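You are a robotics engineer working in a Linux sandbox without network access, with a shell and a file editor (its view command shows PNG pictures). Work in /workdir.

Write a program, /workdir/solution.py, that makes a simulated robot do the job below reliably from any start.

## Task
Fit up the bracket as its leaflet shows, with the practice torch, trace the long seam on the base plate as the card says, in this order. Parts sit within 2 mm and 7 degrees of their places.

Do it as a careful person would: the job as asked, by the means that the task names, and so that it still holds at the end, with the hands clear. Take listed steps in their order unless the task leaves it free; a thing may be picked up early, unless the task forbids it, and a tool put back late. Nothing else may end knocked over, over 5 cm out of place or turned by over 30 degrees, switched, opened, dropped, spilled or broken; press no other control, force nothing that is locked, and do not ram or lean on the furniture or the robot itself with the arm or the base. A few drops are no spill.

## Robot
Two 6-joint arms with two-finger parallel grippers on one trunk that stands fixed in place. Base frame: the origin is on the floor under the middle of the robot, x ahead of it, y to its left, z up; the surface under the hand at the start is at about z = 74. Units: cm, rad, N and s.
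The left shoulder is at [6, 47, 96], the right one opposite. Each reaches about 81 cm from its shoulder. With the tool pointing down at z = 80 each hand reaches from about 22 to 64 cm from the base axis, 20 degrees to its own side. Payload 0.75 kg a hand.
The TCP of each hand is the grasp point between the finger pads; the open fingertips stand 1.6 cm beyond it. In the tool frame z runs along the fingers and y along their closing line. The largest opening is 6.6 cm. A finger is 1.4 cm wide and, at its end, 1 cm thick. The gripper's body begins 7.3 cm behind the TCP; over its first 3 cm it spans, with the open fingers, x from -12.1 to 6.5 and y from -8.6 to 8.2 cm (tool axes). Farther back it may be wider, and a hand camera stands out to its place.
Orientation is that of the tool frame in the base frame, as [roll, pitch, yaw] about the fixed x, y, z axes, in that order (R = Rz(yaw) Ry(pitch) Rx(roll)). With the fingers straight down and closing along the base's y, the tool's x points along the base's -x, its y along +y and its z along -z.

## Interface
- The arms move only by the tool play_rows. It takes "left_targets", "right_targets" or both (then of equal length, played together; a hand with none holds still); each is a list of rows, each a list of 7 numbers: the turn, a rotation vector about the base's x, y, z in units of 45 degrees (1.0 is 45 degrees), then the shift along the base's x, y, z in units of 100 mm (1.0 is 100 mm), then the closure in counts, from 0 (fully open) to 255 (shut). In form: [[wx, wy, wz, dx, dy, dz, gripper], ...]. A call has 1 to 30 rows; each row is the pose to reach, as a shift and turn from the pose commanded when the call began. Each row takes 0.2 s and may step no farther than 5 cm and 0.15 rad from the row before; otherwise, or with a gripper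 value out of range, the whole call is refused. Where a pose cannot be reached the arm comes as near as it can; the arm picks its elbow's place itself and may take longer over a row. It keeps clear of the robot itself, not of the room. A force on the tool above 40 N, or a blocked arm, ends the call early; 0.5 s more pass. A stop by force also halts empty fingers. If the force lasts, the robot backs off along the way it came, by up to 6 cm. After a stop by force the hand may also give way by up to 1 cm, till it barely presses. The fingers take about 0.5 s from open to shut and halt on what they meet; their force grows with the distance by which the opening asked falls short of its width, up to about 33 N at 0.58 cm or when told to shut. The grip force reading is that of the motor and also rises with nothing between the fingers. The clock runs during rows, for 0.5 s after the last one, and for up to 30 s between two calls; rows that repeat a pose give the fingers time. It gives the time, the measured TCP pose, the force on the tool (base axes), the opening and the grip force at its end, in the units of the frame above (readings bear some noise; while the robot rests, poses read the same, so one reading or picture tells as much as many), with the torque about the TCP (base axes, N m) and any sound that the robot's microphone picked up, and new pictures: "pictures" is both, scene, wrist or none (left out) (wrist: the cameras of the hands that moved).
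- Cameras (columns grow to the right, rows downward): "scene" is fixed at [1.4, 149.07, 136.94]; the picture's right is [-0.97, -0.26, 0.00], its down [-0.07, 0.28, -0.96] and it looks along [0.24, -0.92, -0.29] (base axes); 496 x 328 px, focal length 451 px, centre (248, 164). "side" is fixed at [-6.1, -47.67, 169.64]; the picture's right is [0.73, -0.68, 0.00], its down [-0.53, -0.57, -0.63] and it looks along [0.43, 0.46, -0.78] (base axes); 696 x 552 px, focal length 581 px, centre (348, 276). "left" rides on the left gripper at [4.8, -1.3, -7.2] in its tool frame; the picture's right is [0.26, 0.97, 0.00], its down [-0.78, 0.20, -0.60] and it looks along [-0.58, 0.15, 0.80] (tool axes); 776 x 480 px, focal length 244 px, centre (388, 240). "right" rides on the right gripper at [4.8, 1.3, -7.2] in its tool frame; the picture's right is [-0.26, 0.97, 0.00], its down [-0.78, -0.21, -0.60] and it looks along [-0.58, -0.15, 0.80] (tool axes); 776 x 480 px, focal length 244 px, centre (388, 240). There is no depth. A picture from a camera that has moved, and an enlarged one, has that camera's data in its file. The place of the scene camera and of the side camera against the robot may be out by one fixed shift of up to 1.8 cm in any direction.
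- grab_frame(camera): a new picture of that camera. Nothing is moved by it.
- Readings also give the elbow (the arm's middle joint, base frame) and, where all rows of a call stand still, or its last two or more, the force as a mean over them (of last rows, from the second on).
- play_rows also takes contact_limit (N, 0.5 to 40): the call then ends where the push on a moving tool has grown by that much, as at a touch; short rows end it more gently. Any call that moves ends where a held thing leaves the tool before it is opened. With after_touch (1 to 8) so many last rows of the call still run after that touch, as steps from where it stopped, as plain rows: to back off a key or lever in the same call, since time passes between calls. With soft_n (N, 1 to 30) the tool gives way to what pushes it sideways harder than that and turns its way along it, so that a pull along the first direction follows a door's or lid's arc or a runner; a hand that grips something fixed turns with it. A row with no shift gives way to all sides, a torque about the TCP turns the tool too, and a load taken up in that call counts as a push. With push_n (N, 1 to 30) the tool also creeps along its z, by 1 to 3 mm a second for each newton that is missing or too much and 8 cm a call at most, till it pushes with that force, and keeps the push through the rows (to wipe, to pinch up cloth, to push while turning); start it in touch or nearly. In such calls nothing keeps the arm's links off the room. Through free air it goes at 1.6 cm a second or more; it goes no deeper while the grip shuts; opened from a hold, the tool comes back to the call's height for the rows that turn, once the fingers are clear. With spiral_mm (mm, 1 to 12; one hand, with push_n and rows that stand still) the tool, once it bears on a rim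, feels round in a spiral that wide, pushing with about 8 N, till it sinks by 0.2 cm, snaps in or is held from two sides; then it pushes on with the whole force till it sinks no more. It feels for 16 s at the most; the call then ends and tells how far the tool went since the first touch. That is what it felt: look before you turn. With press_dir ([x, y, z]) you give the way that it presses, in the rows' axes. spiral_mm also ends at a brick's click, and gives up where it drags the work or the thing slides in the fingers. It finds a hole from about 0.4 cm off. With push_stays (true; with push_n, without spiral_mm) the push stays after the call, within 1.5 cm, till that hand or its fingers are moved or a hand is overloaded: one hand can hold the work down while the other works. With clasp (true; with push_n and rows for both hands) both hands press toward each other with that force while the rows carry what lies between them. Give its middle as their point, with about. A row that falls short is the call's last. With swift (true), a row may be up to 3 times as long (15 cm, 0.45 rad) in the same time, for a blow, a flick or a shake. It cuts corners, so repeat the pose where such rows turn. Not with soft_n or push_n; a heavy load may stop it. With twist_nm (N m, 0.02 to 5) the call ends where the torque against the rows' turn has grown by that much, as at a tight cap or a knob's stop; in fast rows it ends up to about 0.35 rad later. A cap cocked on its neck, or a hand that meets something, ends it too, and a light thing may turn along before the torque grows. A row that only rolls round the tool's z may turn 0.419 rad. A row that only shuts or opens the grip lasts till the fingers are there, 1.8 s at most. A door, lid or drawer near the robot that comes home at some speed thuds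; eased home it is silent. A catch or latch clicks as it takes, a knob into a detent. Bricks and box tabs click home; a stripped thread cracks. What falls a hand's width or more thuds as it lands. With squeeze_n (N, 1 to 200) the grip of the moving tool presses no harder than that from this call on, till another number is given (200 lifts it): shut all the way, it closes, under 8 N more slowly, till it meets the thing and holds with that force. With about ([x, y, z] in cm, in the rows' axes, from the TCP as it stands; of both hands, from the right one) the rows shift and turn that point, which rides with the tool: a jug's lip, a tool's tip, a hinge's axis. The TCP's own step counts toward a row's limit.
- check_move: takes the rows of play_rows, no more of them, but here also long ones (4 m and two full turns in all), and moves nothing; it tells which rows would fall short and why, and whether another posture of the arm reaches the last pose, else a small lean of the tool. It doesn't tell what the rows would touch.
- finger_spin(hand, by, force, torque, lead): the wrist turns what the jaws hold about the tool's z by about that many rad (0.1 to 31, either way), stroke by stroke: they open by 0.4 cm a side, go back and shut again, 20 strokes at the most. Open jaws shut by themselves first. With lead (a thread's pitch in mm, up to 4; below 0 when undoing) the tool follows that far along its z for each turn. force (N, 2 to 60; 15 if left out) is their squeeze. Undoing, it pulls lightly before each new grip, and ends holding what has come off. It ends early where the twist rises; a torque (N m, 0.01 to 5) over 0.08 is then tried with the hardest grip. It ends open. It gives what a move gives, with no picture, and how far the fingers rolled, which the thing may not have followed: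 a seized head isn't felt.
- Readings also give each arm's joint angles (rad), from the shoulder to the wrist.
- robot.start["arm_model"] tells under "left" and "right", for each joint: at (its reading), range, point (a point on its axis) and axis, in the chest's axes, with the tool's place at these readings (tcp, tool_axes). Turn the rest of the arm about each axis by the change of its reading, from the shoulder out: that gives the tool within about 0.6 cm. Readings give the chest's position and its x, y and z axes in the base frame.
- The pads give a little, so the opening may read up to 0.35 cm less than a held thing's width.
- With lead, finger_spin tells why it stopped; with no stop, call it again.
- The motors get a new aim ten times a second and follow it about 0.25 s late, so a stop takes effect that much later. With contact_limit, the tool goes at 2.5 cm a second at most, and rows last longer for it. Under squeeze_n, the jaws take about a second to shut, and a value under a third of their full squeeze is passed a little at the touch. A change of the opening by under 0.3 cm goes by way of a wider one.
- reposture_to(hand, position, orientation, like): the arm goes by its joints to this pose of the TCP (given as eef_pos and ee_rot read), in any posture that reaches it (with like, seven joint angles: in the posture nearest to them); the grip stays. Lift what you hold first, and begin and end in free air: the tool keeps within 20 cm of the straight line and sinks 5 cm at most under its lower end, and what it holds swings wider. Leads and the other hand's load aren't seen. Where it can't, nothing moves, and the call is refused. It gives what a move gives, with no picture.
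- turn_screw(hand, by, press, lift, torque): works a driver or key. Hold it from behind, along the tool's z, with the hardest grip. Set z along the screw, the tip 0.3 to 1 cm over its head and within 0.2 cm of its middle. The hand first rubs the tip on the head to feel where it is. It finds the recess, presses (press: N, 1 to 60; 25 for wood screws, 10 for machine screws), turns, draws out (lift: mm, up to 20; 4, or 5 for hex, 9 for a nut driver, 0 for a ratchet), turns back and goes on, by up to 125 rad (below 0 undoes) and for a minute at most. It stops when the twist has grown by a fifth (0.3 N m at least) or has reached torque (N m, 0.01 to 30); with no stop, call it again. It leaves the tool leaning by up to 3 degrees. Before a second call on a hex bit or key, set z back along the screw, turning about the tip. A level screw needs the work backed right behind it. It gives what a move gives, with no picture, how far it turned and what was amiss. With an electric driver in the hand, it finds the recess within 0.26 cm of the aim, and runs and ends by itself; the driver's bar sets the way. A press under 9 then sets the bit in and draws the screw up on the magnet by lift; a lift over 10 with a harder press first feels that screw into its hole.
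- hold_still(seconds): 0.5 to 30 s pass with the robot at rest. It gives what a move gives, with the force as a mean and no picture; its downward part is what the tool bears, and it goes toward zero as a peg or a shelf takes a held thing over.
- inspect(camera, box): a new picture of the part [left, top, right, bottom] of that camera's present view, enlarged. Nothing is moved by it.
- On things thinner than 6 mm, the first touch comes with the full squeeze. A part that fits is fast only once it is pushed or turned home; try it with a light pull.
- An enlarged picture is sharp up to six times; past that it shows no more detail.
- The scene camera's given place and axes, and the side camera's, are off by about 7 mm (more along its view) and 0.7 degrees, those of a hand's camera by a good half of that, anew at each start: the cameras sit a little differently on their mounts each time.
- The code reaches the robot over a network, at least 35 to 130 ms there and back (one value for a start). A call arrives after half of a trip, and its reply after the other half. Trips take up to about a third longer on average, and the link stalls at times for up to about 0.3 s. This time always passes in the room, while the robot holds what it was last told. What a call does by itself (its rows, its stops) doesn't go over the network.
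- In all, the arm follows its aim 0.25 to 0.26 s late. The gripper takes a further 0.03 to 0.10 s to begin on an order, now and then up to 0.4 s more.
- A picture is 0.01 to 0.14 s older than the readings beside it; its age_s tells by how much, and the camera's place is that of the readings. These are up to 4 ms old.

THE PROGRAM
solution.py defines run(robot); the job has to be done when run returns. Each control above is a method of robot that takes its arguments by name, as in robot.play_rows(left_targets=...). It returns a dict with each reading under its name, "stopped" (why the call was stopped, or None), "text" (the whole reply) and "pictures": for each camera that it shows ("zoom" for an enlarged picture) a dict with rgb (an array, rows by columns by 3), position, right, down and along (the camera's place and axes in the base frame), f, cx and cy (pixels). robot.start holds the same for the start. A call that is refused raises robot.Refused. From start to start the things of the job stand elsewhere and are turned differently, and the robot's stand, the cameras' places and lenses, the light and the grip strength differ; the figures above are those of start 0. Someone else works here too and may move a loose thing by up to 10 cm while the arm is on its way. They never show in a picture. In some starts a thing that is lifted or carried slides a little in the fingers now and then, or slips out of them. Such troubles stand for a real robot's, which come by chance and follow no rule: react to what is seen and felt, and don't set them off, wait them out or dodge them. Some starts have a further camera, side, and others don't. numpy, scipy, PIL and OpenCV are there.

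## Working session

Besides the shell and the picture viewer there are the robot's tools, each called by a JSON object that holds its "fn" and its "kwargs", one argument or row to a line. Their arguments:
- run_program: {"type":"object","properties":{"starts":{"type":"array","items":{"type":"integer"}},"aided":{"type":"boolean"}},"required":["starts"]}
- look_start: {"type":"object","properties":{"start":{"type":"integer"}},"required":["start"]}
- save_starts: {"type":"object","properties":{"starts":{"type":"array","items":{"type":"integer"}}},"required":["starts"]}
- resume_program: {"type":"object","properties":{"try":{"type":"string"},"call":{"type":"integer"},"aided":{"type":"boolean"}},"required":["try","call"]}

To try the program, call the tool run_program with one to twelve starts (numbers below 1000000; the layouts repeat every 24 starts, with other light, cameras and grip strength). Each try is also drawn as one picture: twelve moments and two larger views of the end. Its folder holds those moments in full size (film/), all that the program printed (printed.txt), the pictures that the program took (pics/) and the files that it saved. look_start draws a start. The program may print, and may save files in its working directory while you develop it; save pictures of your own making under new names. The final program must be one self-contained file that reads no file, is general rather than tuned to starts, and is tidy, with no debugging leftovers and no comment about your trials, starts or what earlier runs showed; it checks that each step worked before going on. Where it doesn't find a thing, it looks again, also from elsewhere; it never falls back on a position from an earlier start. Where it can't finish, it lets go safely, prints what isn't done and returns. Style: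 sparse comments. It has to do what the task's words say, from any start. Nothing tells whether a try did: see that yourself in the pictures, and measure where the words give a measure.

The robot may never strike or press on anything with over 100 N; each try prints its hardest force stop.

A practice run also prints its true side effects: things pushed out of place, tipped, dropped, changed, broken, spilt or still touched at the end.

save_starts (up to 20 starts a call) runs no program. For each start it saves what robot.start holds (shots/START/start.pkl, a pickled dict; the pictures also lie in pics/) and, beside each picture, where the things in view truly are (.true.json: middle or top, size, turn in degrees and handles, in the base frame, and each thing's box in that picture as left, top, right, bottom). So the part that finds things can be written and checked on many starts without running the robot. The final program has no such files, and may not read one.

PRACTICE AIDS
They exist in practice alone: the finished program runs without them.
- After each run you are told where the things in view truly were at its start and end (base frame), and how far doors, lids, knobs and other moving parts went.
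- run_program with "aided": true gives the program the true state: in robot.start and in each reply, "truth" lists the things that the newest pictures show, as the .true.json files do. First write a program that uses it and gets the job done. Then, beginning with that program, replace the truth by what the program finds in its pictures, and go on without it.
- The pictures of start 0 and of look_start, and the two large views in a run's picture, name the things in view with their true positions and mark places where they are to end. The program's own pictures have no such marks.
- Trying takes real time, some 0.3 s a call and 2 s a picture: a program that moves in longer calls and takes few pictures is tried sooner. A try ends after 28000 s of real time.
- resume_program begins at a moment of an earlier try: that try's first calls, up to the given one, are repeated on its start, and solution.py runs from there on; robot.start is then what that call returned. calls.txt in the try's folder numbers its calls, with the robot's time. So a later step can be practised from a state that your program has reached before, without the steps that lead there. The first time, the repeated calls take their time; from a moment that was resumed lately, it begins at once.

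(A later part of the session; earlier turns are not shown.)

```bash
cd /workdir && cat src/a_geom.py src/b_models.py src/c_arm.py src/d_belief.py
```

```text
"""Fits up the bracket in its jig, then traces the long seam with the practice torch."""
import functools
import itertools
from collections import namedtuple

import cv2
import numpy as np
from scipy.linalg import block_diag
from scipy.sparse.csgraph import dijkstra
from scipy.spatial import ConvexHull, KDTree
from scipy.spatial.transform import Rotation

HANDS = ('left', 'right')
TABLE = 74.0
EX, EY, EZ = np.eye(3)
norm = np.linalg.norm
rad = np.radians


class Trouble(Exception):
    """A step did not work."""


class Lost(Trouble):
    """The named thing is not where it was thought to be."""


# ---------------------------------------------------------------- geometry

def unit(v):
    v = np.asarray(v, float)
    return v / np.maximum(norm(v, axis=-1, keepdims=True), 1e-12)


def skew(v):
    return np.cross(np.eye(3), np.asarray(v)[..., None, :])


def rot(v):
    angle, k = norm(v, axis=-1)[..., None, None], skew(unit(v))
    return np.eye(3) + np.sin(angle) * k + (1 - np.cos(angle)) * k @ k


def rotvec(R):
    return Rotation.from_matrix(R).as_rotvec()


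def turn_onto(a, b):
    axis = np.cross(a, b) + 1e-9 * np.cross(a, [0.6, 0.7, 0.4])
    return rot(unit(axis) * np.arctan2(norm(axis), np.dot(a, b)))


def pose(p=(0, 0, 0), R=np.eye(3)):
    T = np.zeros(np.broadcast_shapes(np.shape(p)[:-1], R.shape[:-2]) + (4, 4))
    T[..., :3, :3], T[..., :3, 3], T[..., 3, 3] = R, p, 1
    return T


def spun(axis, angles):
    return pose(R=rot(np.multiply.outer(angles, axis)))


def inv(T):
    R = np.swapaxes(T[..., :3, :3], -1, -2)
    return pose(-(R @ T[..., :3, 3:])[..., 0], R)


def apply(T, points):
    turned = np.asarray(points, float) @ np.swapaxes(T[..., :3, :3], -1, -2)
    return turned + (T[..., None, :3, 3] if np.ndim(points) > 1 else T[..., :3, 3])


def shifted(T, step):
    return pose(T[..., :3, 3] + step, T[..., :3, :3])


def nudge(twist):
    return pose(twist[..., 3:], rot(twist[..., :3]))


def twist_of(T):
    return np.r_[rotvec(T[:3, :3]), T[:3, 3]]


def adjoint(T):
    A = np.zeros((6, 6))
    A[:3, :3] = A[3:, 3:] = T[:3, :3]
    A[3:, :3] = skew(T[:3, 3]) @ T[:3, :3]
    return A


def gap(A, B):
    """Distance and angle between poses."""
    cos = ((A[..., :3, :3] * B[..., :3, :3]).sum((-1, -2)) - 1) / 2
    return norm(A[..., :3, 3] - B[..., :3, 3], axis=-1), np.arccos(np.clip(cos, -1, 1))


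def between(A, B, count):
    """Poses on the straight way from A (left out) to B."""
    share = np.arange(1, count + 1)[:, None] / count
    R = rot(share * rotvec(B[:3, :3] @ A[:3, :3].T)) @ A[:3, :3]
    return pose(A[:3, 3] + share * (B[:3, 3] - A[:3, 3]), R)


def tool_axes(along, closing):
    x = unit(np.cross(closing, along))
    z = np.broadcast_to(unit(along), x.shape)
    return np.stack([x, np.cross(z, x), z], -1)


def grid(*values):
    return np.array(list(itertools.product(*values)), float)


def ring(centre, axis, radius, count=20):
    R = turn_onto(EZ, unit(axis))
    a = np.arange(count) * 2 * np.pi / count
    return np.asarray(centre) + radius * np.stack([np.cos(a), np.sin(a)], 1) @ R[:, :2].T


def rod(a, b, ra, rb=None, count=20):
    axis = np.subtract(b, a)
    return np.vstack([ring(a, axis, ra, count), ring(b, axis, rb or ra, count)])


def oblong(x0, x1, y0, y1, z):
    return np.array([[x0, y0, z], [x1, y0, z], [x1, y1, z], [x0, y1, z]], float)


def slab(outline, thickness=0.5):
    return np.array([[x, side * thickness / 2, z] for x, z in outline for side in (-1, 1)])


class Shape:
    """Convex solids, which hide and collide, and points on the edges that pictures show."""

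    def __init__(self, pitch=0.1):
        self.pitch, self.planes, self.corners = pitch, [], np.zeros((0, 3))
        self.marks, self.faces = np.zeros((0, 15)), []

    def edge(self, a, b, n1, n2, smooth=False, slop=0.02, tint=0):
        count = max(1, int(norm(b - a) / self.pitch))
        at = a + (np.arange(count)[:, None] + 0.5) / count * (b - a)
        rest = np.tile(np.r_[unit(b - a), n1, n2, smooth, slop, tint], (count, 1))
        self.marks = np.vstack([self.marks, np.hstack([at, rest])])
        return self

    def solid(self, points, slop=0.02, tint=0, smooth=False):
        hull = ConvexHull(points)
        planes = np.vstack([hull.equations, np.c_[np.eye(3), -points.max(0)], np.c_[-np.eye(3), points.min(0)]])
        self.planes.append(planes[np.unique(planes.round(5) + 0.0, axis=0, return_index=True)[1]])
        self.corners = np.vstack([self.corners, points[hull.vertices]])
        self.faces.extend(points[hull.simplices])
        normals = hull.equations[:, :3]
        for i, others in enumerate(hull.neighbors if slop else []):
            for k, j in enumerate(others):
                cos = normals[i] @ normals[j]
                if i < j and cos < 0.9999:
                    a, b = points[np.delete(hull.simplices[i], k)]
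                    self.edge(a, b, normals[i], normals[j], smooth or cos > 0.5, slop, tint)
        return self

    def tube(self, path, radius, slop, count=20):
        """A bent rod, of which only the silhouette shows."""
        for a, b in zip(np.array(path), np.array(path[1:])):
            starts, ends = np.split(rod(a, b, radius, count=count), 2)
            sides = unit(starts + np.roll(starts, 1, 0) - 2 * a)
            for k in range(count):
                self.edge(starts[k], ends[k], sides[k], sides[(k + 1) % count], True, slop)
            self.solid(rod(a, b, radius - 0.02, count=8), None)
        return self

    def outline(self, points, normal, slop=0.02):
        for a, b in zip(points, np.roll(points, 1, 0)):
            self.edge(a, b, normal, normal, slop=slop)
        return self

    def skin(self, spacing):
        """Points all over the surface, the outermost first."""
        points = [self.corners]
        for face in self.faces:
            count = int(norm(face - np.roll(face, 1, 0), axis=1).max() / spacing * 2) + 1
            points.append(np.array([[i, j, count - i - j] for i in range(count + 1) for j in range(count + 1 - i)]) @ face / count)
        points = np.vstack(points)
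        first = len(self.corners)
        points[first:] = points[first:][np.argsort(-norm(points[first:] - points.mean(0), axis=1))]
        tree, keep = KDTree(points), np.ones(len(points), bool)
        for i in range(len(points)):
            if keep[i]:
                keep[tree.query_ball_point(points[i], spacing * 0.8)] = False
                keep[i] = True
        return points[keep]


# ---------------------------------------------------------------- the things, in their own frames (cm)

RED, BLUE, TEAL, COPPER, YELLOW, CREAM = range(1, 7)
BLOCK_TOP = 2.8
PIN_HOLES = (-9.7, 9.7)
SLOTS = [(-6.11, -5.5, -1.46, 0.25), (-4.66, -2.15, 1.29, 1.9), (1.35, 3.86, 1.29, 1.9), (6.83, 7.44, -1.86, 0.85)]
NOZZLE = unit([0, 1, -1])
TIP = np.array([0, 17.35, -6.95])


def jig_shape():
    s = Shape()
    s.solid(np.vstack([grid((-13.47, 13.47), (-5.46, 5.46), (0, 0.9)), oblong(-13.37, 13.37, -5.38, 5.38, 1)]), 0.06, BLUE)
    s.outline(oblong(-5, 5, -5.2, -3.8, 1), EZ, 0.03)
    for k in (-1, 1):
        s.solid(grid((8.4 * k, 11.8 * k), (-3.7, 3.7), (1, BLOCK_TOP)))
        s.outline(ring([9.7 * k, 0, BLOCK_TOP], EZ, 0.48), EZ)
        profile = [(0, 0), (0.65, 0), (0.65, 0.78), (0.31, 0.78), (0, 0.38)]
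        s.solid(np.array([[(11.08 + a) * k, y, BLOCK_TOP + z] for a, z in profile for y in (-1.2, 1.2)]), 0.04)
        for side in (-1, 1):
            s.solid(np.array([[x * k, (2.98 + a) * side, BLOCK_TOP + z] for a, z in profile for x in (9.2, 10.8)]), 0.04)
    return s


def board_shape():
    s = Shape(0.15).solid(grid((-12, 12), (-14.5, 14.5), (0, 1.2)), 0.04, CREAM)
    for k in (-1, 1):
        s.solid(grid((8.0 * k, 9.0 * k), (-13.0, -6.0), (1.2, 2.4)), 0.04)
        s.solid(rod([9.5 * k, 1.5, 1.2], [9.5 * k, 1.5, 3.4], 0.9), 0.04)
        s.outline(ring([9.5 * k, 1.5, 3.4], EZ, 0.47), EZ, 0.04)
    return s


def base_shape():
    s = Shape().solid(grid((-11, 11), (-2.9, 2.9), (-0.3, 0.3)))
    for k in (-1, 1):
        for slot in SLOTS:
            s.outline(oblong(*slot, 0.3 * k), EZ * k)
        for x in PIN_HOLES:
            s.outline(ring([x, 0, 0.3 * k], EZ, 0.48), EZ * k)
    return s


def plate_shape(outline, tabs):
    s = Shape().solid(slab(outline))
    for a, b in tabs:
        foot = grid((a + 0.12, b - 0.12), (-0.15, 0.15), (-0.6,))
        s.solid(np.vstack([grid((a, b), (-0.25, 0.25), (0, -0.35)), foot]), 0.04)
    return s


def pin_shape():
    s = Shape(0.05).solid(np.vstack([rod([0, 0, 0], [0, 0, 2.25], 0.89), ring([0, 0, 2.4], EZ, 0.8)]), 0.03, RED)
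    return s.solid(np.vstack([rod([0, 0, 0], [0, 0, -1.85], 0.4), ring([0, 0, -2], EZ, 0.28)]), 0.03)


def torch_shape():
    s = Shape()
    ball = unit(np.array([v for v in itertools.product((-1, 0, 1), repeat=3) if any(v)]))
    s.solid((grid((-0.67, 0.67), (-5.5, 5.37), (-0.94, 0.94))[:, None] + 0.82 * ball).reshape(-1, 3), 0.04, TEAL, smooth=True)
    s.solid(rod([0, -6.2, 0], [0, -8.5, 0], 1.41, 1.1), 0.06, smooth=True)
    s.solid(rod([0, 6, 0], [0, 7.1, 0], 1.0), None)
    back = [TIP - NOZZLE * d for d in (7.19, 3.1, 1.38, 0.15)]
    s.tube([[0, 7.1, 0], [0, 8.9, 0], [0, 10, -0.12], [0, 11, -0.62], back[0]], 0.68, 0.05)
    s.solid(np.vstack([rod(back[0], back[1], 0.95), ring(back[2], NOZZLE, 0.685)]), 0.03, COPPER)
    return s.solid(np.vstack([rod(back[2], back[3], 0.195, count=12), ring(TIP, NOZZLE, 0.08, 12)]), 0.02, YELLOW, True)


def finger_shape(side):
    """A finger, with its pad in the plane y = 0."""
    p = np.array([[0.94, -0.01, 1.47], [-0.04, -0.03, 1.43], [-2.165, 0.56, -4.5], [1.67, 0.44, -2.5],
                  [0.305, 0.17, -0.285], [-1.19, 0.575, -4.5], [0.74, 0.395, -2.5], [0.91, 0.14, 1.55],
                  [1.72, 1.9, -2.5], [-0.04, 0.14, 1.5], [-2.6, 0.7, -5.8], [-2.6, 2.6, -5.8], [1.9, 0.6, -3.5],
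                  [1.9, 2.3, -3.5]]) * [1, side, 1]
    s = Shape()
    for a, b in ((0, 1), (1, 2), (0, 3), (4, 5), (4, 6)):
        s.edge(p[a], p[b], -EY * side, -EY * side)
    s.edge(p[7], p[8], EX, EX)
    return s, Shape().solid(p, None).solid(KNUCKLE * [1, side, 1], None)


KNUCKLE = np.array([[x, y, z] for x, z in ((1.8, -3.3), (2.65, -4.6), (2.7, -5.5), (2.3, -6.3), (1.6, -7.3), (-2.6, -7.3),
                                           (-2.6, -5.5)) for y in (0.65, 2.6)])
FINGERS = {side: finger_shape(side) for side in (-1, 1)}
FINGER_BULK = {side: Shape().solid(np.array([[x, y * side, z] for z, xs, ys in (
    (1.6, (-0.7, 0.9), (0, 1.0)), (-1.6, (-1.2, 1.5), (0, 1.6)), (-3.5, (-1.9, 1.9), (0.5, 2.3)),
    (-5.5, (-2.6, 2.7), (0.65, 2.6)), (-7.3, (-2.6, 2.3), (0.65, 2.6))) for x in xs for y in ys]), None) for side in (-1, 1)}
GUSSET = [(-1.85, 0), (1.85, 0), (1.85, 5.15), (0.83, 5.15), (-1.85, 1.4)]
END_PLATE = [(-2.6, 0), (2.6, 0), (2.6, 6.6), (-0.07, 6.6), (-2.6, 3.4)]
WEB = [(-7.2, 0), (7.2, 0), (7.2, 6), (-7.2, 6)]
SHAPES = {
    'jig': jig_shape(), 'board': board_shape(), 'base': base_shape(), 'pin': pin_shape(), 'torch': torch_shape(),
    'web': plate_shape(WEB, [(-4.2, -1.8), (1.8, 4.2)]),
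    'gusset': plate_shape(GUSSET, [(-0.8, 0.8)]),
    'end': plate_shape(END_PLATE, [(-1.8, 0.8)]),
}
WEIGHT = {'base': 5.9, 'web': 3.4, 'gusset': 0.55, 'end': 1.2, 'pin': 0.2, 'torch': 3.8}
ACROSS = rot(EZ * np.pi / 2)
ON_BOARD = {'base': pose([0, -9.5, 2.7]), 'web': pose([0, 12, 1.2]),
            'gusset': pose([-3.2, 1.5, 1.2], ACROSS), 'end': pose([3.2, 2.0, 1.2], ACROSS)}
SKINS = {kind: SHAPES[kind].skin(0.9) for kind in ('base', 'pin', 'torch', 'web', 'gusset', 'end')}


def kind_of(name):
    return name.split()[0]


def shape_of(name):
    return SHAPES[kind_of(name)]


# ---------------------------------------------------------------- the arms

SHOULDER = {'left': np.array([6, 47, 96.0]), 'right': np.array([6, -47, 96.0])}
LINKS = np.array([[0, 0, 0], [5.95, 0, 30], [0, 0, 20], [0, 0, 10], [0, 0, 10.47], [0, 0, 9.51]])
AXES = (2, 1, 1, 2, 1, 2)
LOW = np.array([-2.0, -1.2, 0.42, -2.8, 0.12, -3.0])
HIGH = np.array([2.0, 1.2, 2.9, 2.8, 2.15, 3.0])
MASSES = np.array([0, 0.8, 0.32, 0.41, 0.12, 0.7])
FRICTION = np.array([0.0028, 0.007, 0.0015, 0.003, 0.0025, 0.003])
FRICTION_PER_LOAD = np.array([0, 0.0018, 0.0014, 0, 0, 0])
SAG = np.array([0, 0.0033, 0.0021, 0.011, 0, 0])
SAG_PER_LOAD = np.array([0, 0.0078, 0.0025, 0.016, 0.016, 0])
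MOST_LIFT = 10.8
WOBBLE = np.array([0.004, 0.08])
USUAL_POSTURES = np.array([[0.6, 0.7, 1.1, 0, 1.3, 0.6], [0.7, 0.1, 1.7, 0, 1.3, 0.7]])


def other(hand):
    return HANDS[hand == 'left']


def spin(axis, angles):
    R = np.zeros(np.shape(angles) + (3, 3))
    i, j = (axis + 1) % 3, (axis + 2) % 3
    R[..., axis, axis] = 1
    R[..., i, i] = R[..., j, j] = np.cos(angles)
    R[..., j, i] = np.sin(angles)
    R[..., i, j] = -np.sin(angles)
    return R


def chain(hand, q):
    """For joint angles (..., 6): the tool's pose, and each joint's place and axis."""
    q = np.asarray(q, float)
    R, p = np.eye(3), np.broadcast_to(SHOULDER[hand], q.shape[:-1] + (3,))
    places, axes = [], []
    for j, axis in enumerate(AXES):
        R = R @ spin(axis, q[..., j])
        places.append(p)
        axes.append(R[..., axis])
        p = p + R @ LINKS[j]
    return pose(p, R), np.stack(places, -2), np.stack(axes, -2)


def tool_at(hand, q):
    return chain(hand, q)[0]


def joints_for(hand, T):
    """Joint angles for tool poses (..., 4, 4); NaN where the arm is too short."""
    upper, fore, crook = norm(LINKS[1]), 30.0, np.arctan2(LINKS[1, 0], LINKS[1, 2])
    w = T[..., :3, 3] - T[..., :3, 2] * LINKS[4:, 2].sum() - SHOULDER[hand]
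    cos = ((w ** 2).sum(-1) - upper ** 2 - fore ** 2) / (2 * upper * fore)
    bend = np.arccos(np.where(abs(cos) <= 1, cos, np.nan))
    waist = np.arctan2(w[..., 1], w[..., 0])
    lean = np.arctan2(norm(w[..., :2], axis=-1), w[..., 2]) - np.arctan2(fore * np.sin(bend), upper + fore * cos)
    M = np.swapaxes(spin(2, waist) @ spin(1, lean + bend), -1, -2) @ T[..., :3, :3]
    return np.stack([waist, lean - crook, bend + crook, np.arctan2(M[..., 1, 2], M[..., 0, 2]),
                     np.arccos(np.clip(M[..., 2, 2], -1, 1)), np.arctan2(M[..., 2, 1], -M[..., 2, 0])], -1)


def leeway(q):
    """How far the joints stay from their limits and from the stretched postures; below 0 out of reach."""
    return np.nan_to_num(np.minimum(q - LOW, HIGH - q).min(-1), nan=-1)


def gravity(T, places, axes):
    """The torque (N m) that the arm's weight puts on each joint."""
    centres = np.concatenate([(places[..., 1:, :] + places[..., :-1, :]) / 2, apply(T, [[-1.2, 0, -9.5]])], -2)
    beyond = np.triu(np.ones((6, 6))) * MASSES
    moments = beyond @ centres - beyond.sum(1)[:, None] * places
    return (axes * np.cross(moments, -0.0981 * EZ)).sum(-1)


def tool_error(hand, q, errors):
    """The twist from the tool as read to the true tool, for error parameters (..., 36) of unit spread."""
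    T, places, axes = chain(hand, q)
    load = gravity(T, places, axes)
    offset, give, play, lean, stand, mount = np.moveaxis(errors.reshape(errors.shape[:-1] + (6, 6)), -2, 0)
    slip = (0.015 * offset + give * (load - [0, 7, 3.3, 0, 0, 0]) * [0, 0.002, 0.003, 0.02, 0.02, 0.02]
            + play * np.tanh(load / 0.05) * [0, 0, 0, 0.01, 0.01, 0.01])
    turn = ((slip + 0.02 * lean)[..., None] * axes).sum(-2) + 0.025 * stand[..., :3]
    shift = (slip[..., None] * np.cross(axes, T[..., None, :3, 3] - places)).sum(-2) + 0.6 * stand[..., 3:]
    own = np.stack([turn, shift], -2) @ T[..., :3, :3]
    return own.reshape(own.shape[:-2] + (6,)) + mount * [0.02, 0.02, 0.035, 0.2, 0.2, 0.2]


def burdens(hand, q, weight):
    """The torques of the arm's own weight, and of a weight in its hand."""
    T, places, axes = chain(hand, q)
    return gravity(T, places, axes), weight / 100 * (axes * np.cross(EZ, T[..., None, :3, 3] - places)).sum(-1)


def shoulder_load(hand, q, weight):
    return sum(burdens(hand, q, weight))[..., 1]


def joint_lag(hand, q, way, weight):
    """How far the command leads a joint that comes to rest after turning that way."""
    own, load = burdens(hand, q, weight)
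    return way * (FRICTION + FRICTION_PER_LOAD * abs(own + load)) - SAG * own - SAG_PER_LOAD * load


def jacobian(hand, q, point):
    """How the joints turn the tool and shift that point of it."""
    T, places, axes = chain(hand, q)
    return np.c_[axes, np.cross(axes, apply(T, point) - places)].T


def sparing(hand, start, path, weight):
    """The path, with the tool pitching instead wherever the shoulder would have to lift too much."""
    path, before, angles = path.copy(), start[1], np.linspace(-0.4, 0.4, 321)
    for q in path:
        if q[1] < before and shoulder_load(hand, q, weight) > MOST_LIFT + 0.3:
            T, _, axes = chain(hand, q)
            options = joints_for(hand, T @ pose(1.5 * EZ) @ spun(axes[1] @ T[:3, :3], angles) @ pose(-1.5 * EZ))
            cost = abs(options - q).max(1) + 40 * (before - options[:, 1]).clip(0)
            q[:] = options[np.where(leeway(options) > -0.1, cost, np.inf).argmin()] if leeway(q) > -0.1 else q
        before = q[1]
    return path


# ---------------------------------------------------------------- what is known, and how well

class Belief:
    """A Kalman filter over a tree of frames. Each frame's error is a twist in its own axes."""

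    def __init__(self):
        self.parent, self.local, self.span, self.values = {}, {}, {}, {}
        self.P = np.zeros((0, 0))

    def claim(self, name, size):
        if name not in self.span:
            self.span[name] = slice(len(self.P), len(self.P) + size)
            self.P = np.pad(self.P, (0, size))
        span = self.span[name]
        self.P[span] = self.P[:, span] = 0
        return span

    def put(self, name, parent, T, turn, shift):
        """Start a frame afresh; its spreads are given along the parent's axes."""
        self.claim(name, 6)
        self.parent[name], self.local[name] = parent, T
        self.loosen(name, turn, shift, pose(R=T[:3, :3].T))

    def fix(self, name, parent, T):
        self.parent[name], self.local[name] = parent, T

    def unknowns(self, name, size):
        span = self.claim(name, size)
        self.P[span, span], self.values[name] = np.eye(size), np.zeros(size)

    def rewrite(self, name, J):
        """The frame's error becomes J times the present errors."""
        span, rows = self.span[name], J @ self.P
        self.P[span], self.P[:, span] = rows, rows.T
        self.P[span, span] = rows @ J.T

    def attach(self, name, parent):
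        T, J = self.relative(name, parent)
        self.rewrite(name, J)
        self.fix(name, parent, T)

    def loosen(self, name, turn, shift, about=np.eye(4)):
        A = adjoint(about) * np.r_[np.broadcast_to(turn, 3), np.broadcast_to(shift, 3)]
        self.P[self.span[name], self.span[name]] += A @ A.T

    def frame(self, name, step=None):
        """The pose of a frame, and the base-frame twist that each error gives it."""
        if name is None:
            return np.eye(4), np.zeros((6, len(self.P)))
        T, J = self.frame(self.parent[name], step)
        T = T @ self.local[name]
        if name in self.span:
            if step is not None:
                T = T @ nudge(step[self.span[name]])
            J[:, self.span[name]] += adjoint(T)
        return T, J

    def where(self, name, seen_from=None):
        return inv(self.frame(seen_from)[0]) @ self.frame(name)[0]

    def relative(self, name, seen_from, step=None):
        (A, JA), (B, JB) = self.frame(seen_from, step), self.frame(name, step)
        return inv(A) @ B, adjoint(inv(B)) @ (JB - JA)

    def gain(self, H, info):
        PH = self.P @ H.T
        return PH @ np.linalg.solve(np.eye(len(H)) + info @ H @ PH, np.eye(len(H)))

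    def accept(self, step, H, info):
        self.P -= self.gain(H, info) @ info @ H @ self.P
        self.P = (self.P + self.P.T) / 2
        for name, span in self.span.items():
            if name in self.values:
                self.values[name] += step[span]
            else:
                self.local[name] = self.local[name] @ nudge(step[span])

    def measure(self, H, miss, spread):
        info = np.diag(np.broadcast_to(spread, len(H)) ** -2.0)
        self.accept(self.gain(H, info) @ info @ miss, H, info)

    def spread(self, name, seen_from, point=(0, 0, 0)):
        """Covariance of a point of one frame, as seen from another, in the first one's axes."""
        H = (adjoint(pose(-np.asarray(point, float))) @ self.relative(name, seen_from)[1])[3:]
        return H @ self.P @ H.T
```

```bash
cd /workdir && cat src/e_vision.py src/f_body.py src/h_eyes.py
```

```text
# ---------------------------------------------------------------- pictures

def ramp(x, lo, hi):
    return np.clip((x - lo) / (hi - lo), 0, 1)


def tint_of(rgb, tint):
    """How much each pixel looks like that paint, from 0 to 1."""
    r, g, b = np.moveaxis(np.log(rgb + 4.0), -1, 0)
    if tint == RED:
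        return ramp(r - g, 0.6, 1.2) * ramp(g - b, 0.6, 0.35) * ramp(r, 3.2, 3.6)
    if tint == BLUE:
        return ramp(b - r, 0.05, 0.45) * ramp(b - g, 0.04, 0.16)
    if tint == TEAL:
        return ramp(g - r, 0.05, 0.45) * ramp(b - g, 0.25, 0.12)
    if tint == COPPER:
        return ramp(r - g, 0.38, 0.6) * ramp(g - b, 0.2, 0.4)
    if tint == YELLOW:
        return ramp(g - b, 0.65, 1.1) * ramp(r - g, 0.5, 0.35)
    return ramp(r - b, 0.55, 0.35) * ramp(r - b, -0.05, 0.05) * ramp(g, 4.3, 4.7)


class Picture:
    def __init__(self, camera, data):
        self.camera, self.rgb, self.f = camera, data['rgb'], data['f']
        self.centre = np.array([data['cx'], data['cy']]) - 0.5
        self.size = np.array(self.rgb.shape[1::-1])
        axes = np.array([data['right'], data['down'], data['along']], float).T
        self.given = pose(data['position'], Rotation.from_matrix(axes).as_matrix())
        self.blurs = {}

    def blurred(self, scale):
        if scale not in self.blurs:
            self.blurs[scale] = cv2.GaussianBlur(self.rgb.astype('f4'), (0, 0), 0.6 * scale)
        return self.blurs[scale]

    def pixels(self, points):
        return points[..., :2] / np.maximum(points[..., 2:], 1e-3) * self.f + self.centre

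    def rays(self, pixels):
        return np.concatenate([(pixels - self.centre) / self.f, np.ones(np.shape(pixels)[:-1] + (1,))], -1)

    def shows(self, points, border=3):
        uv = self.pixels(points)
        return (points[..., 2] > 2) & ((uv > border) & (uv < self.size - border)).all(-1)


def hidden(points, shape, T, margin):
    """Which points (camera axes) lie behind the shape at T, grown by the margin."""
    back = inv(T)
    eye, ends = back[:3, 3], apply(back, points)
    result = np.zeros(len(points), bool)
    for planes in shape.planes:
        start = planes[:, :3] @ eye + planes[:, 3] - margin
        slope = (ends - eye) @ planes[:, :3].T
        t = -start / np.where(abs(slope) < 1e-9, 1e-9, slope)
        enter = np.where(slope < 0, t, 0).max(1)
        result |= np.maximum(enter, 0) < np.where(slope >= 0, t, 1).min(1).clip(max=1)
    return result


def edges_in_view(picture, shape, T, blockers, most=350):
    marks = shape.marks
    view = unit(inv(T)[:3, 3] - marks[:, :3])
    a, b = (marks[:, 6:9] * view).sum(1), (marks[:, 9:12] * view).sum(1)
    rim = (a > 0) != (b > 0)
    keep = np.where(marks[:, 12] > 0, rim, np.maximum(a, b) > 0.1) & picture.shows(apply(T, marks[:, :3]))
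    marks = np.c_[marks, rim][keep]
    length = norm(picture.pixels(apply(T, marks[:, :3] + marks[:, 3:6] * shape.pitch))
                  - picture.pixels(apply(T, marks[:, :3])), axis=1)
    spacing = max(3, length.sum() / most)
    marks = marks[np.diff(np.cumsum(np.r_[spacing / 2, length]) // spacing) > 0]
    for blocker in [(shape, T, -0.015)] + blockers:
        marks = marks[~hidden(apply(T, marks[:, :3]), *blocker)]
    return marks


def project_edges(picture, marks, T):
    """Pixels of edge points, the edges' outward normals, their depths, and how a twist moves them along those."""
    points = apply(T, marks[:, :3])
    uv = picture.pixels(points)
    along = unit(picture.pixels(points + 0.01 * marks[:, 3:6] @ T[:3, :3].T) - uv)
    across = along[:, ::-1] * [1, -1]
    pull = np.c_[across, -(across * points[:, :2]).sum(1) / points[:, 2]] * picture.f / points[:, 2:] @ T[:3, :3]
    side = np.where((pull * (marks[:, 6:9] + marks[:, 9:12])).sum(1) < 0, -1, 1)[:, None]
    return uv, across * side, points[:, 2], np.hstack([np.cross(marks[:, :3], pull), pull]) * side


def edge_peaks(picture, marks, uv, across, scale, reach):
    """How edge-like the picture is at steps across each edge, and the peaks' exact offsets."""
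    steps = np.arange(-reach - 2, reach + 3)
    along = across[:, ::-1] * [1, -1]
    profile = 0
    for k in (-2, -1, 0, 1, 2):
        at = (uv + along * k * (0.4 + 0.6 * scale))[:, None] + steps[:, None] * scale * across[:, None]
        profile = profile + cv2.remap(picture.blurred(scale), at.astype('f4'), None, cv2.INTER_LINEAR,
                                      borderMode=cv2.BORDER_REPLICATE) / 5
    rise = profile[:, 2:] - profile[:, :-2]
    height = norm(rise, axis=-1)
    contrast = norm(rise / (profile[:, 1:-1] + 30), axis=-1)
    strength = contrast ** 2 / (contrast ** 2 + 0.09 ** 2)
    for tint in np.unique(marks[:, 14]):
        rows = (marks[:, 14] == tint) & (marks[:, 15] > 0)
        if tint and rows.any():
            paint = cv2.blur(tint_of(profile[rows], tint), (3, 1))
            paint = np.pad(paint, ((0, 0), (2, 2)), 'edge')
            drop = ramp(paint[:, :-6] - paint[:, 6:], 0, 0.6)
            strength[rows] *= 0.35 + 0.65 * drop if tint in (RED, TEAL, BLUE) else 0.7 + 0.3 * drop
    before, mid, after = height[:, :-2], height[:, 1:-1], height[:, 2:]
    peak = (mid >= before) & (mid > after)
    exact = (before - after) / np.minimum(2 * (before + after - 2 * mid), -1e-6)
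    return strength[:, 1:-1] * peak, (steps[2:-2] + exact * peak) * scale


def spread_of(peaks, width):
    radius = int(2.5 * width) + 1
    padded = np.pad(peaks, ((0, 0), (radius, radius)))
    return np.max([padded[:, radius + k:padded.shape[1] - radius + k] * np.exp(-0.5 * (k / width) ** 2)
                   for k in range(-radius, radius + 1)], 0)


def best_twist(peaks, slopes, mean, cov, rng, count=1200):
    """Annealed search, within the prior, for the twists that lay most edge points on edges."""
    values, vectors = np.linalg.eigh(cov)
    root = vectors * np.sqrt(values.clip(1e-14))
    values, vectors = np.linalg.eigh((slopes @ root).T @ (slopes @ root) / len(slopes))
    values, root = values[-12:].clip(1e-9), root @ vectors[:, -12:]
    gains, offset = (slopes @ root).astype('f4'), (slopes @ mean).astype('f4')
    reach, rows = peaks.shape[1] // 2, np.arange(len(peaks))
    crowd = rng.normal(size=(count * 3, len(values))) * 1.2
    for width in (4, 4, 3, 3, 2.2, 1.6, 1.2, 0.9):
        table = np.pad(spread_of(peaks, width), ((0, 0), (1, 1)), constant_values=0.1)
        table -= 0.6 * cv2.blur(table, (int(width) * 8 + 9, 1))
        at = np.rint(crowd.astype('f4') @ gains.T + offset).astype(int).clip(-reach - 1, reach + 1) + reach + 1
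        score = table[rows, at].mean(1) - 0.004 * (crowd ** 2).sum(1)
        elite = crowd[np.argsort(-score)[:40]]
        jitter = rng.normal(size=(count, len(values))) * np.minimum(0.4, 0.35 * width / np.sqrt(values))
        crowd = np.vstack([elite, elite[rng.integers(40, size=count)] + jitter])
    return mean + root @ elite[0]


def fit(belief, picture, shapes, blockers, rng):
    """Lay the shapes' edges on the picture. Gives the share of each that lies on edges, and the filter's update."""
    eye = picture.camera + ' camera'
    step = np.zeros(len(belief.P))
    window, update, shares = None, None, {}
    for _ in range(7):
        views = {name: belief.relative(name, eye, step) for name in shapes}
        screens = blockers(step)
        seen = {name: edges_in_view(picture, shapes[name], T, [b for n, b in screens if n != name])
                for name, (T, _) in views.items()}
        seen = {name: marks for name, marks in seen.items() if len(marks) >= 10}
        if not seen:
            return {}, None
        parts = [project_edges(picture, marks, views[name][0]) for name, marks in seen.items()]
        marks, H = np.vstack(list(seen.values())), np.vstack([views[name][1] for name in seen])
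        uv, across, depth = (np.concatenate([part[k] for part in parts]) for k in range(3))
        slopes = block_diag(*[part[3] for part in parts])
        counts = [len(m) for m in seen.values()]
        cov = H @ belief.P @ H.T
        if window is None:
            window = 3 * np.percentile(np.sqrt(((slopes @ cov) * slopes).sum(1)), 85) + 3
        scale = int(np.clip(np.ceil(window / 30), 1, 8))
        peaks, offsets = edge_peaks(picture, marks, uv, across, scale, int(min(window / scale, 45)) + 3)
        twist = np.zeros(len(H))
        if window > 5:
            mean = -H @ step
            if update is not None:
                near = slopes.T @ slopes / len(marks) * len(seen) / (window / 3) ** 2
                mean, cov = twist, np.linalg.solve(np.eye(len(H)) + cov @ near, cov)
            some = slice(None, None, len(marks) // 400 + 1)
            twist = best_twist(peaks[some], slopes[some] / scale, mean, (cov + cov.T) / 2, rng)
        noise = np.hypot(0.4 * scale, marks[:, 13] * picture.f / depth)
        independent = np.repeat([min(0.3, 20 / count) for count in counts], counts)
        rows = np.arange(len(marks))
        for slack in (2.5, 2, 1.5, 1.5):
            width = slack * np.maximum(noise, 0.7 * scale)
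            votes = peaks * np.exp(-0.5 * ((offsets - (slopes @ twist)[:, None]) / width[:, None]) ** 2)
            best = votes.argmax(1)
            weight = votes[rows, best] * independent / noise ** 2
            info = slopes.T @ (slopes * weight[:, None])
            total = belief.gain(H, info) @ (slopes.T @ (weight * offsets[rows, best]) + info @ H @ step)
            twist = H @ (total - step)
        step, update = total, (total, H, info)
        shares = {name: (v.mean(), len(v)) for name, v in zip(seen, np.split(votes.max(1), np.cumsum(counts)))}
        moved = abs(slopes @ twist).mean()
        if window <= 5 and moved < 0.3:
            break
        window = max(4 * scale, 0.25 * moved)
    return shares, update


# ---------------------------------------------------------------- the robot's bulk

def palm_shape(side):
    s = Shape().solid(np.vstack([grid((-3.9, 3.5), (-2.5, 2.5), (-10.5, -7.3)),
                                 grid((-2.4, 2.4), (-8.3, 8.3), (-10.5, -7.3))]), None)
    s.solid(rod([0, 0, -10.5], [0, 0, -22.5], 3.7, count=8), None)
    s.solid(slab([(-12.1, -12.3), (-10.8, -9.8), (-6.3, -11.4), (-3.8, -11.5), (-3.8, -14), (-7.5, -14.4)], 4.6), None)
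    return s.solid(grid((3.5, 6.6), (0.2 * side, 2.6 * side), (-10.2, -7.6)), None)


PALM = {'left': palm_shape(-1), 'right': palm_shape(1)}
PALM_SKIN = {hand: np.array([p for p in PALM[hand].skin(1.7) if p[2] > -13] + [p for p in PALM[hand].skin(3.5) if p[2] <= -13])
             for hand in HANDS}
FINGER_SKIN = np.array([p for p in FINGER_BULK[1].skin(0.7) if p[2] > -1] + [p for p in FINGER_BULK[1].skin(1.3) if p[2] <= -1])
LIMB = Shape().solid(rod([0, 0, -2], [0, 0, 31], 4.6, count=8), None)
FOREARM_SKIN = np.vstack([ring([0, 0, z], EZ, 4.6, 6) for z in range(6, 31, 4)])
STAND = Shape().solid(grid((-24, 18.5), (-61, 61), (70, 83.5)), None)
for _hand in HANDS:
    STAND.solid(rod(SHOULDER[_hand] - 13 * EZ, SHOULDER[_hand] + 4 * EZ, 10, 7, 8), None)
MOST_OPEN = 6.6


def hand_skin(hand, opening):
    finger = FINGER_SKIN + EY * opening / 2
    return np.vstack([finger, finger * [1, -1, 1], PALM_SKIN[hand]])


def hand_bulk(hand, T, opening):
    return [(PALM[hand], T)] + [(FINGER_BULK[k], T @ pose(EY * k * opening / 2)) for k in (-1, 1)]


def limbs(hand, q):
    """Poses of the upper arm and the forearm."""
    _, places, axes = chain(hand, q)
    return [pose(places[..., a, :], tool_axes(places[..., b, :] - places[..., a, :], axes[..., 1, :]))
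            for a, b in ((1, 2), (2, 4))]


def distances(points, obstacles, most, floor=TABLE):
    """How far points (..., 3) are from the floor and the obstacles, up to a bound; below 0 inside."""
    flat = points.reshape(-1, 3).astype('f4')
    result = np.minimum(flat[:, 2] - floor, most)
    for shape, T in obstacles:
        corners = apply(T, shape.corners)
        low, high = corners.min(0) - most, corners.max(0) + most
        near = np.flatnonzero(flat[:, 2] < high[2])
        near = near[((flat[near] > low) & (flat[near] < high)).all(1)]
        if len(near):
            local = apply(inv(T), flat[near]).T
            result[near] = np.min([result[near]] + [(p[:, :3] @ local + p[:, 3:]).max(0) for p in shape.planes], 0)
    return result.reshape(points.shape[:-1])


# ---------------------------------------------------------------- looking

class Eyes(Rig):
    def __init__(self, robot):
        super().__init__(robot)
        self.lenses = {camera: Picture(camera, data) for camera, data in robot.start['pictures'].items()}
        for camera, lens in self.lenses.items():
            if camera in HANDS:
                self.belief.put(camera + ' camera', camera, inv(self.arms[camera].pose) @ lens.given, 0.005, 0.35)
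            else:
                self.belief.put(camera + ' camera', None, lens.given, 0.009, 0.9)

    def box_round(self, camera, point, span, eye=None):
        """The part of a camera's view that shows about that many cm round a point, or None."""
        lens = self.lenses[camera]
        local = apply(inv(self.where(camera + ' camera') if eye is None else eye), point)
        if not lens.shows(local, 8):
            return None
        half = lens.size / 2 * np.clip(span * lens.f / local[2] / lens.size[1], 1 / 6, 1)
        middle = np.clip(lens.pixels(local), half, lens.size - half)
        return [int(v) for v in np.r_[middle - half, middle + half]]

    def picture(self, camera, box=None):
        if box is None or box[2] - box[0] > 0.9 * self.lenses[camera].size[0]:
            return Picture(camera, self.robot.grab_frame(camera=camera)['pictures'][camera])
        return Picture(camera, self.robot.inspect(camera=camera, box=box)['pictures']['zoom'])

    def screens(self, camera, step=None):
        """All that may hide something from a camera: name, and shape, pose and margin."""
        def seen(name):
            return self.belief.relative(name, camera + ' camera', step)[0]
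        found = [(name, (shape_of(name), seen(name), -0.015)) for name in self.things]
        for hand, arm in self.arms.items():
            margin = 0.12 if hand == camera else 0.25
            found += [(f'{hand} finger {k}', (FINGERS[k][1], seen(f'{hand} finger {k}'), margin)) for k in (-1, 1)]
            if hand != camera:
                found += [(hand, (PALM[hand], seen(hand), 0.2))]
                found += [(hand, (LIMB, seen(None) @ T, 0)) for T in limbs(hand, arm.q)]
        return found

    def observe(self, picture, names, least=0.5):
        """Fit the named things to a picture, leaving out those that it does not bear out. Gives their shares."""
        shapes = {name: FINGERS[int(name.split()[-1])][0] if 'finger' in name else shape_of(name) for name in names}
        found = {}
        while shapes:
            shares, update = fit(self.belief, picture, shapes, lambda step: self.screens(picture.camera, step), self.rng)
            found.update({name: share for name, (share, _) in shares.items()})
            if not shares:
                break
            worst = min(shares, key=shares.get)
            if found[worst] >= least:
                self.belief.accept(*update)
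                break
            del shapes[worst]
        return found

    def look(self, camera, names, point=None, span=12):
        box = None if point is None else self.box_round(camera, point, span)
        return self.observe(self.picture(camera, box), names) if point is None or box else {}

    def calibrate(self, hand):
        """Find how the hand's camera sits, by the fingers' edges."""
        names = [f'{hand} finger {k}' for k in (-1, 1)]
        self.look(hand, names)
        return self.look(hand, names, apply(self.where(hand), [0, 0, -1]), 6)
```

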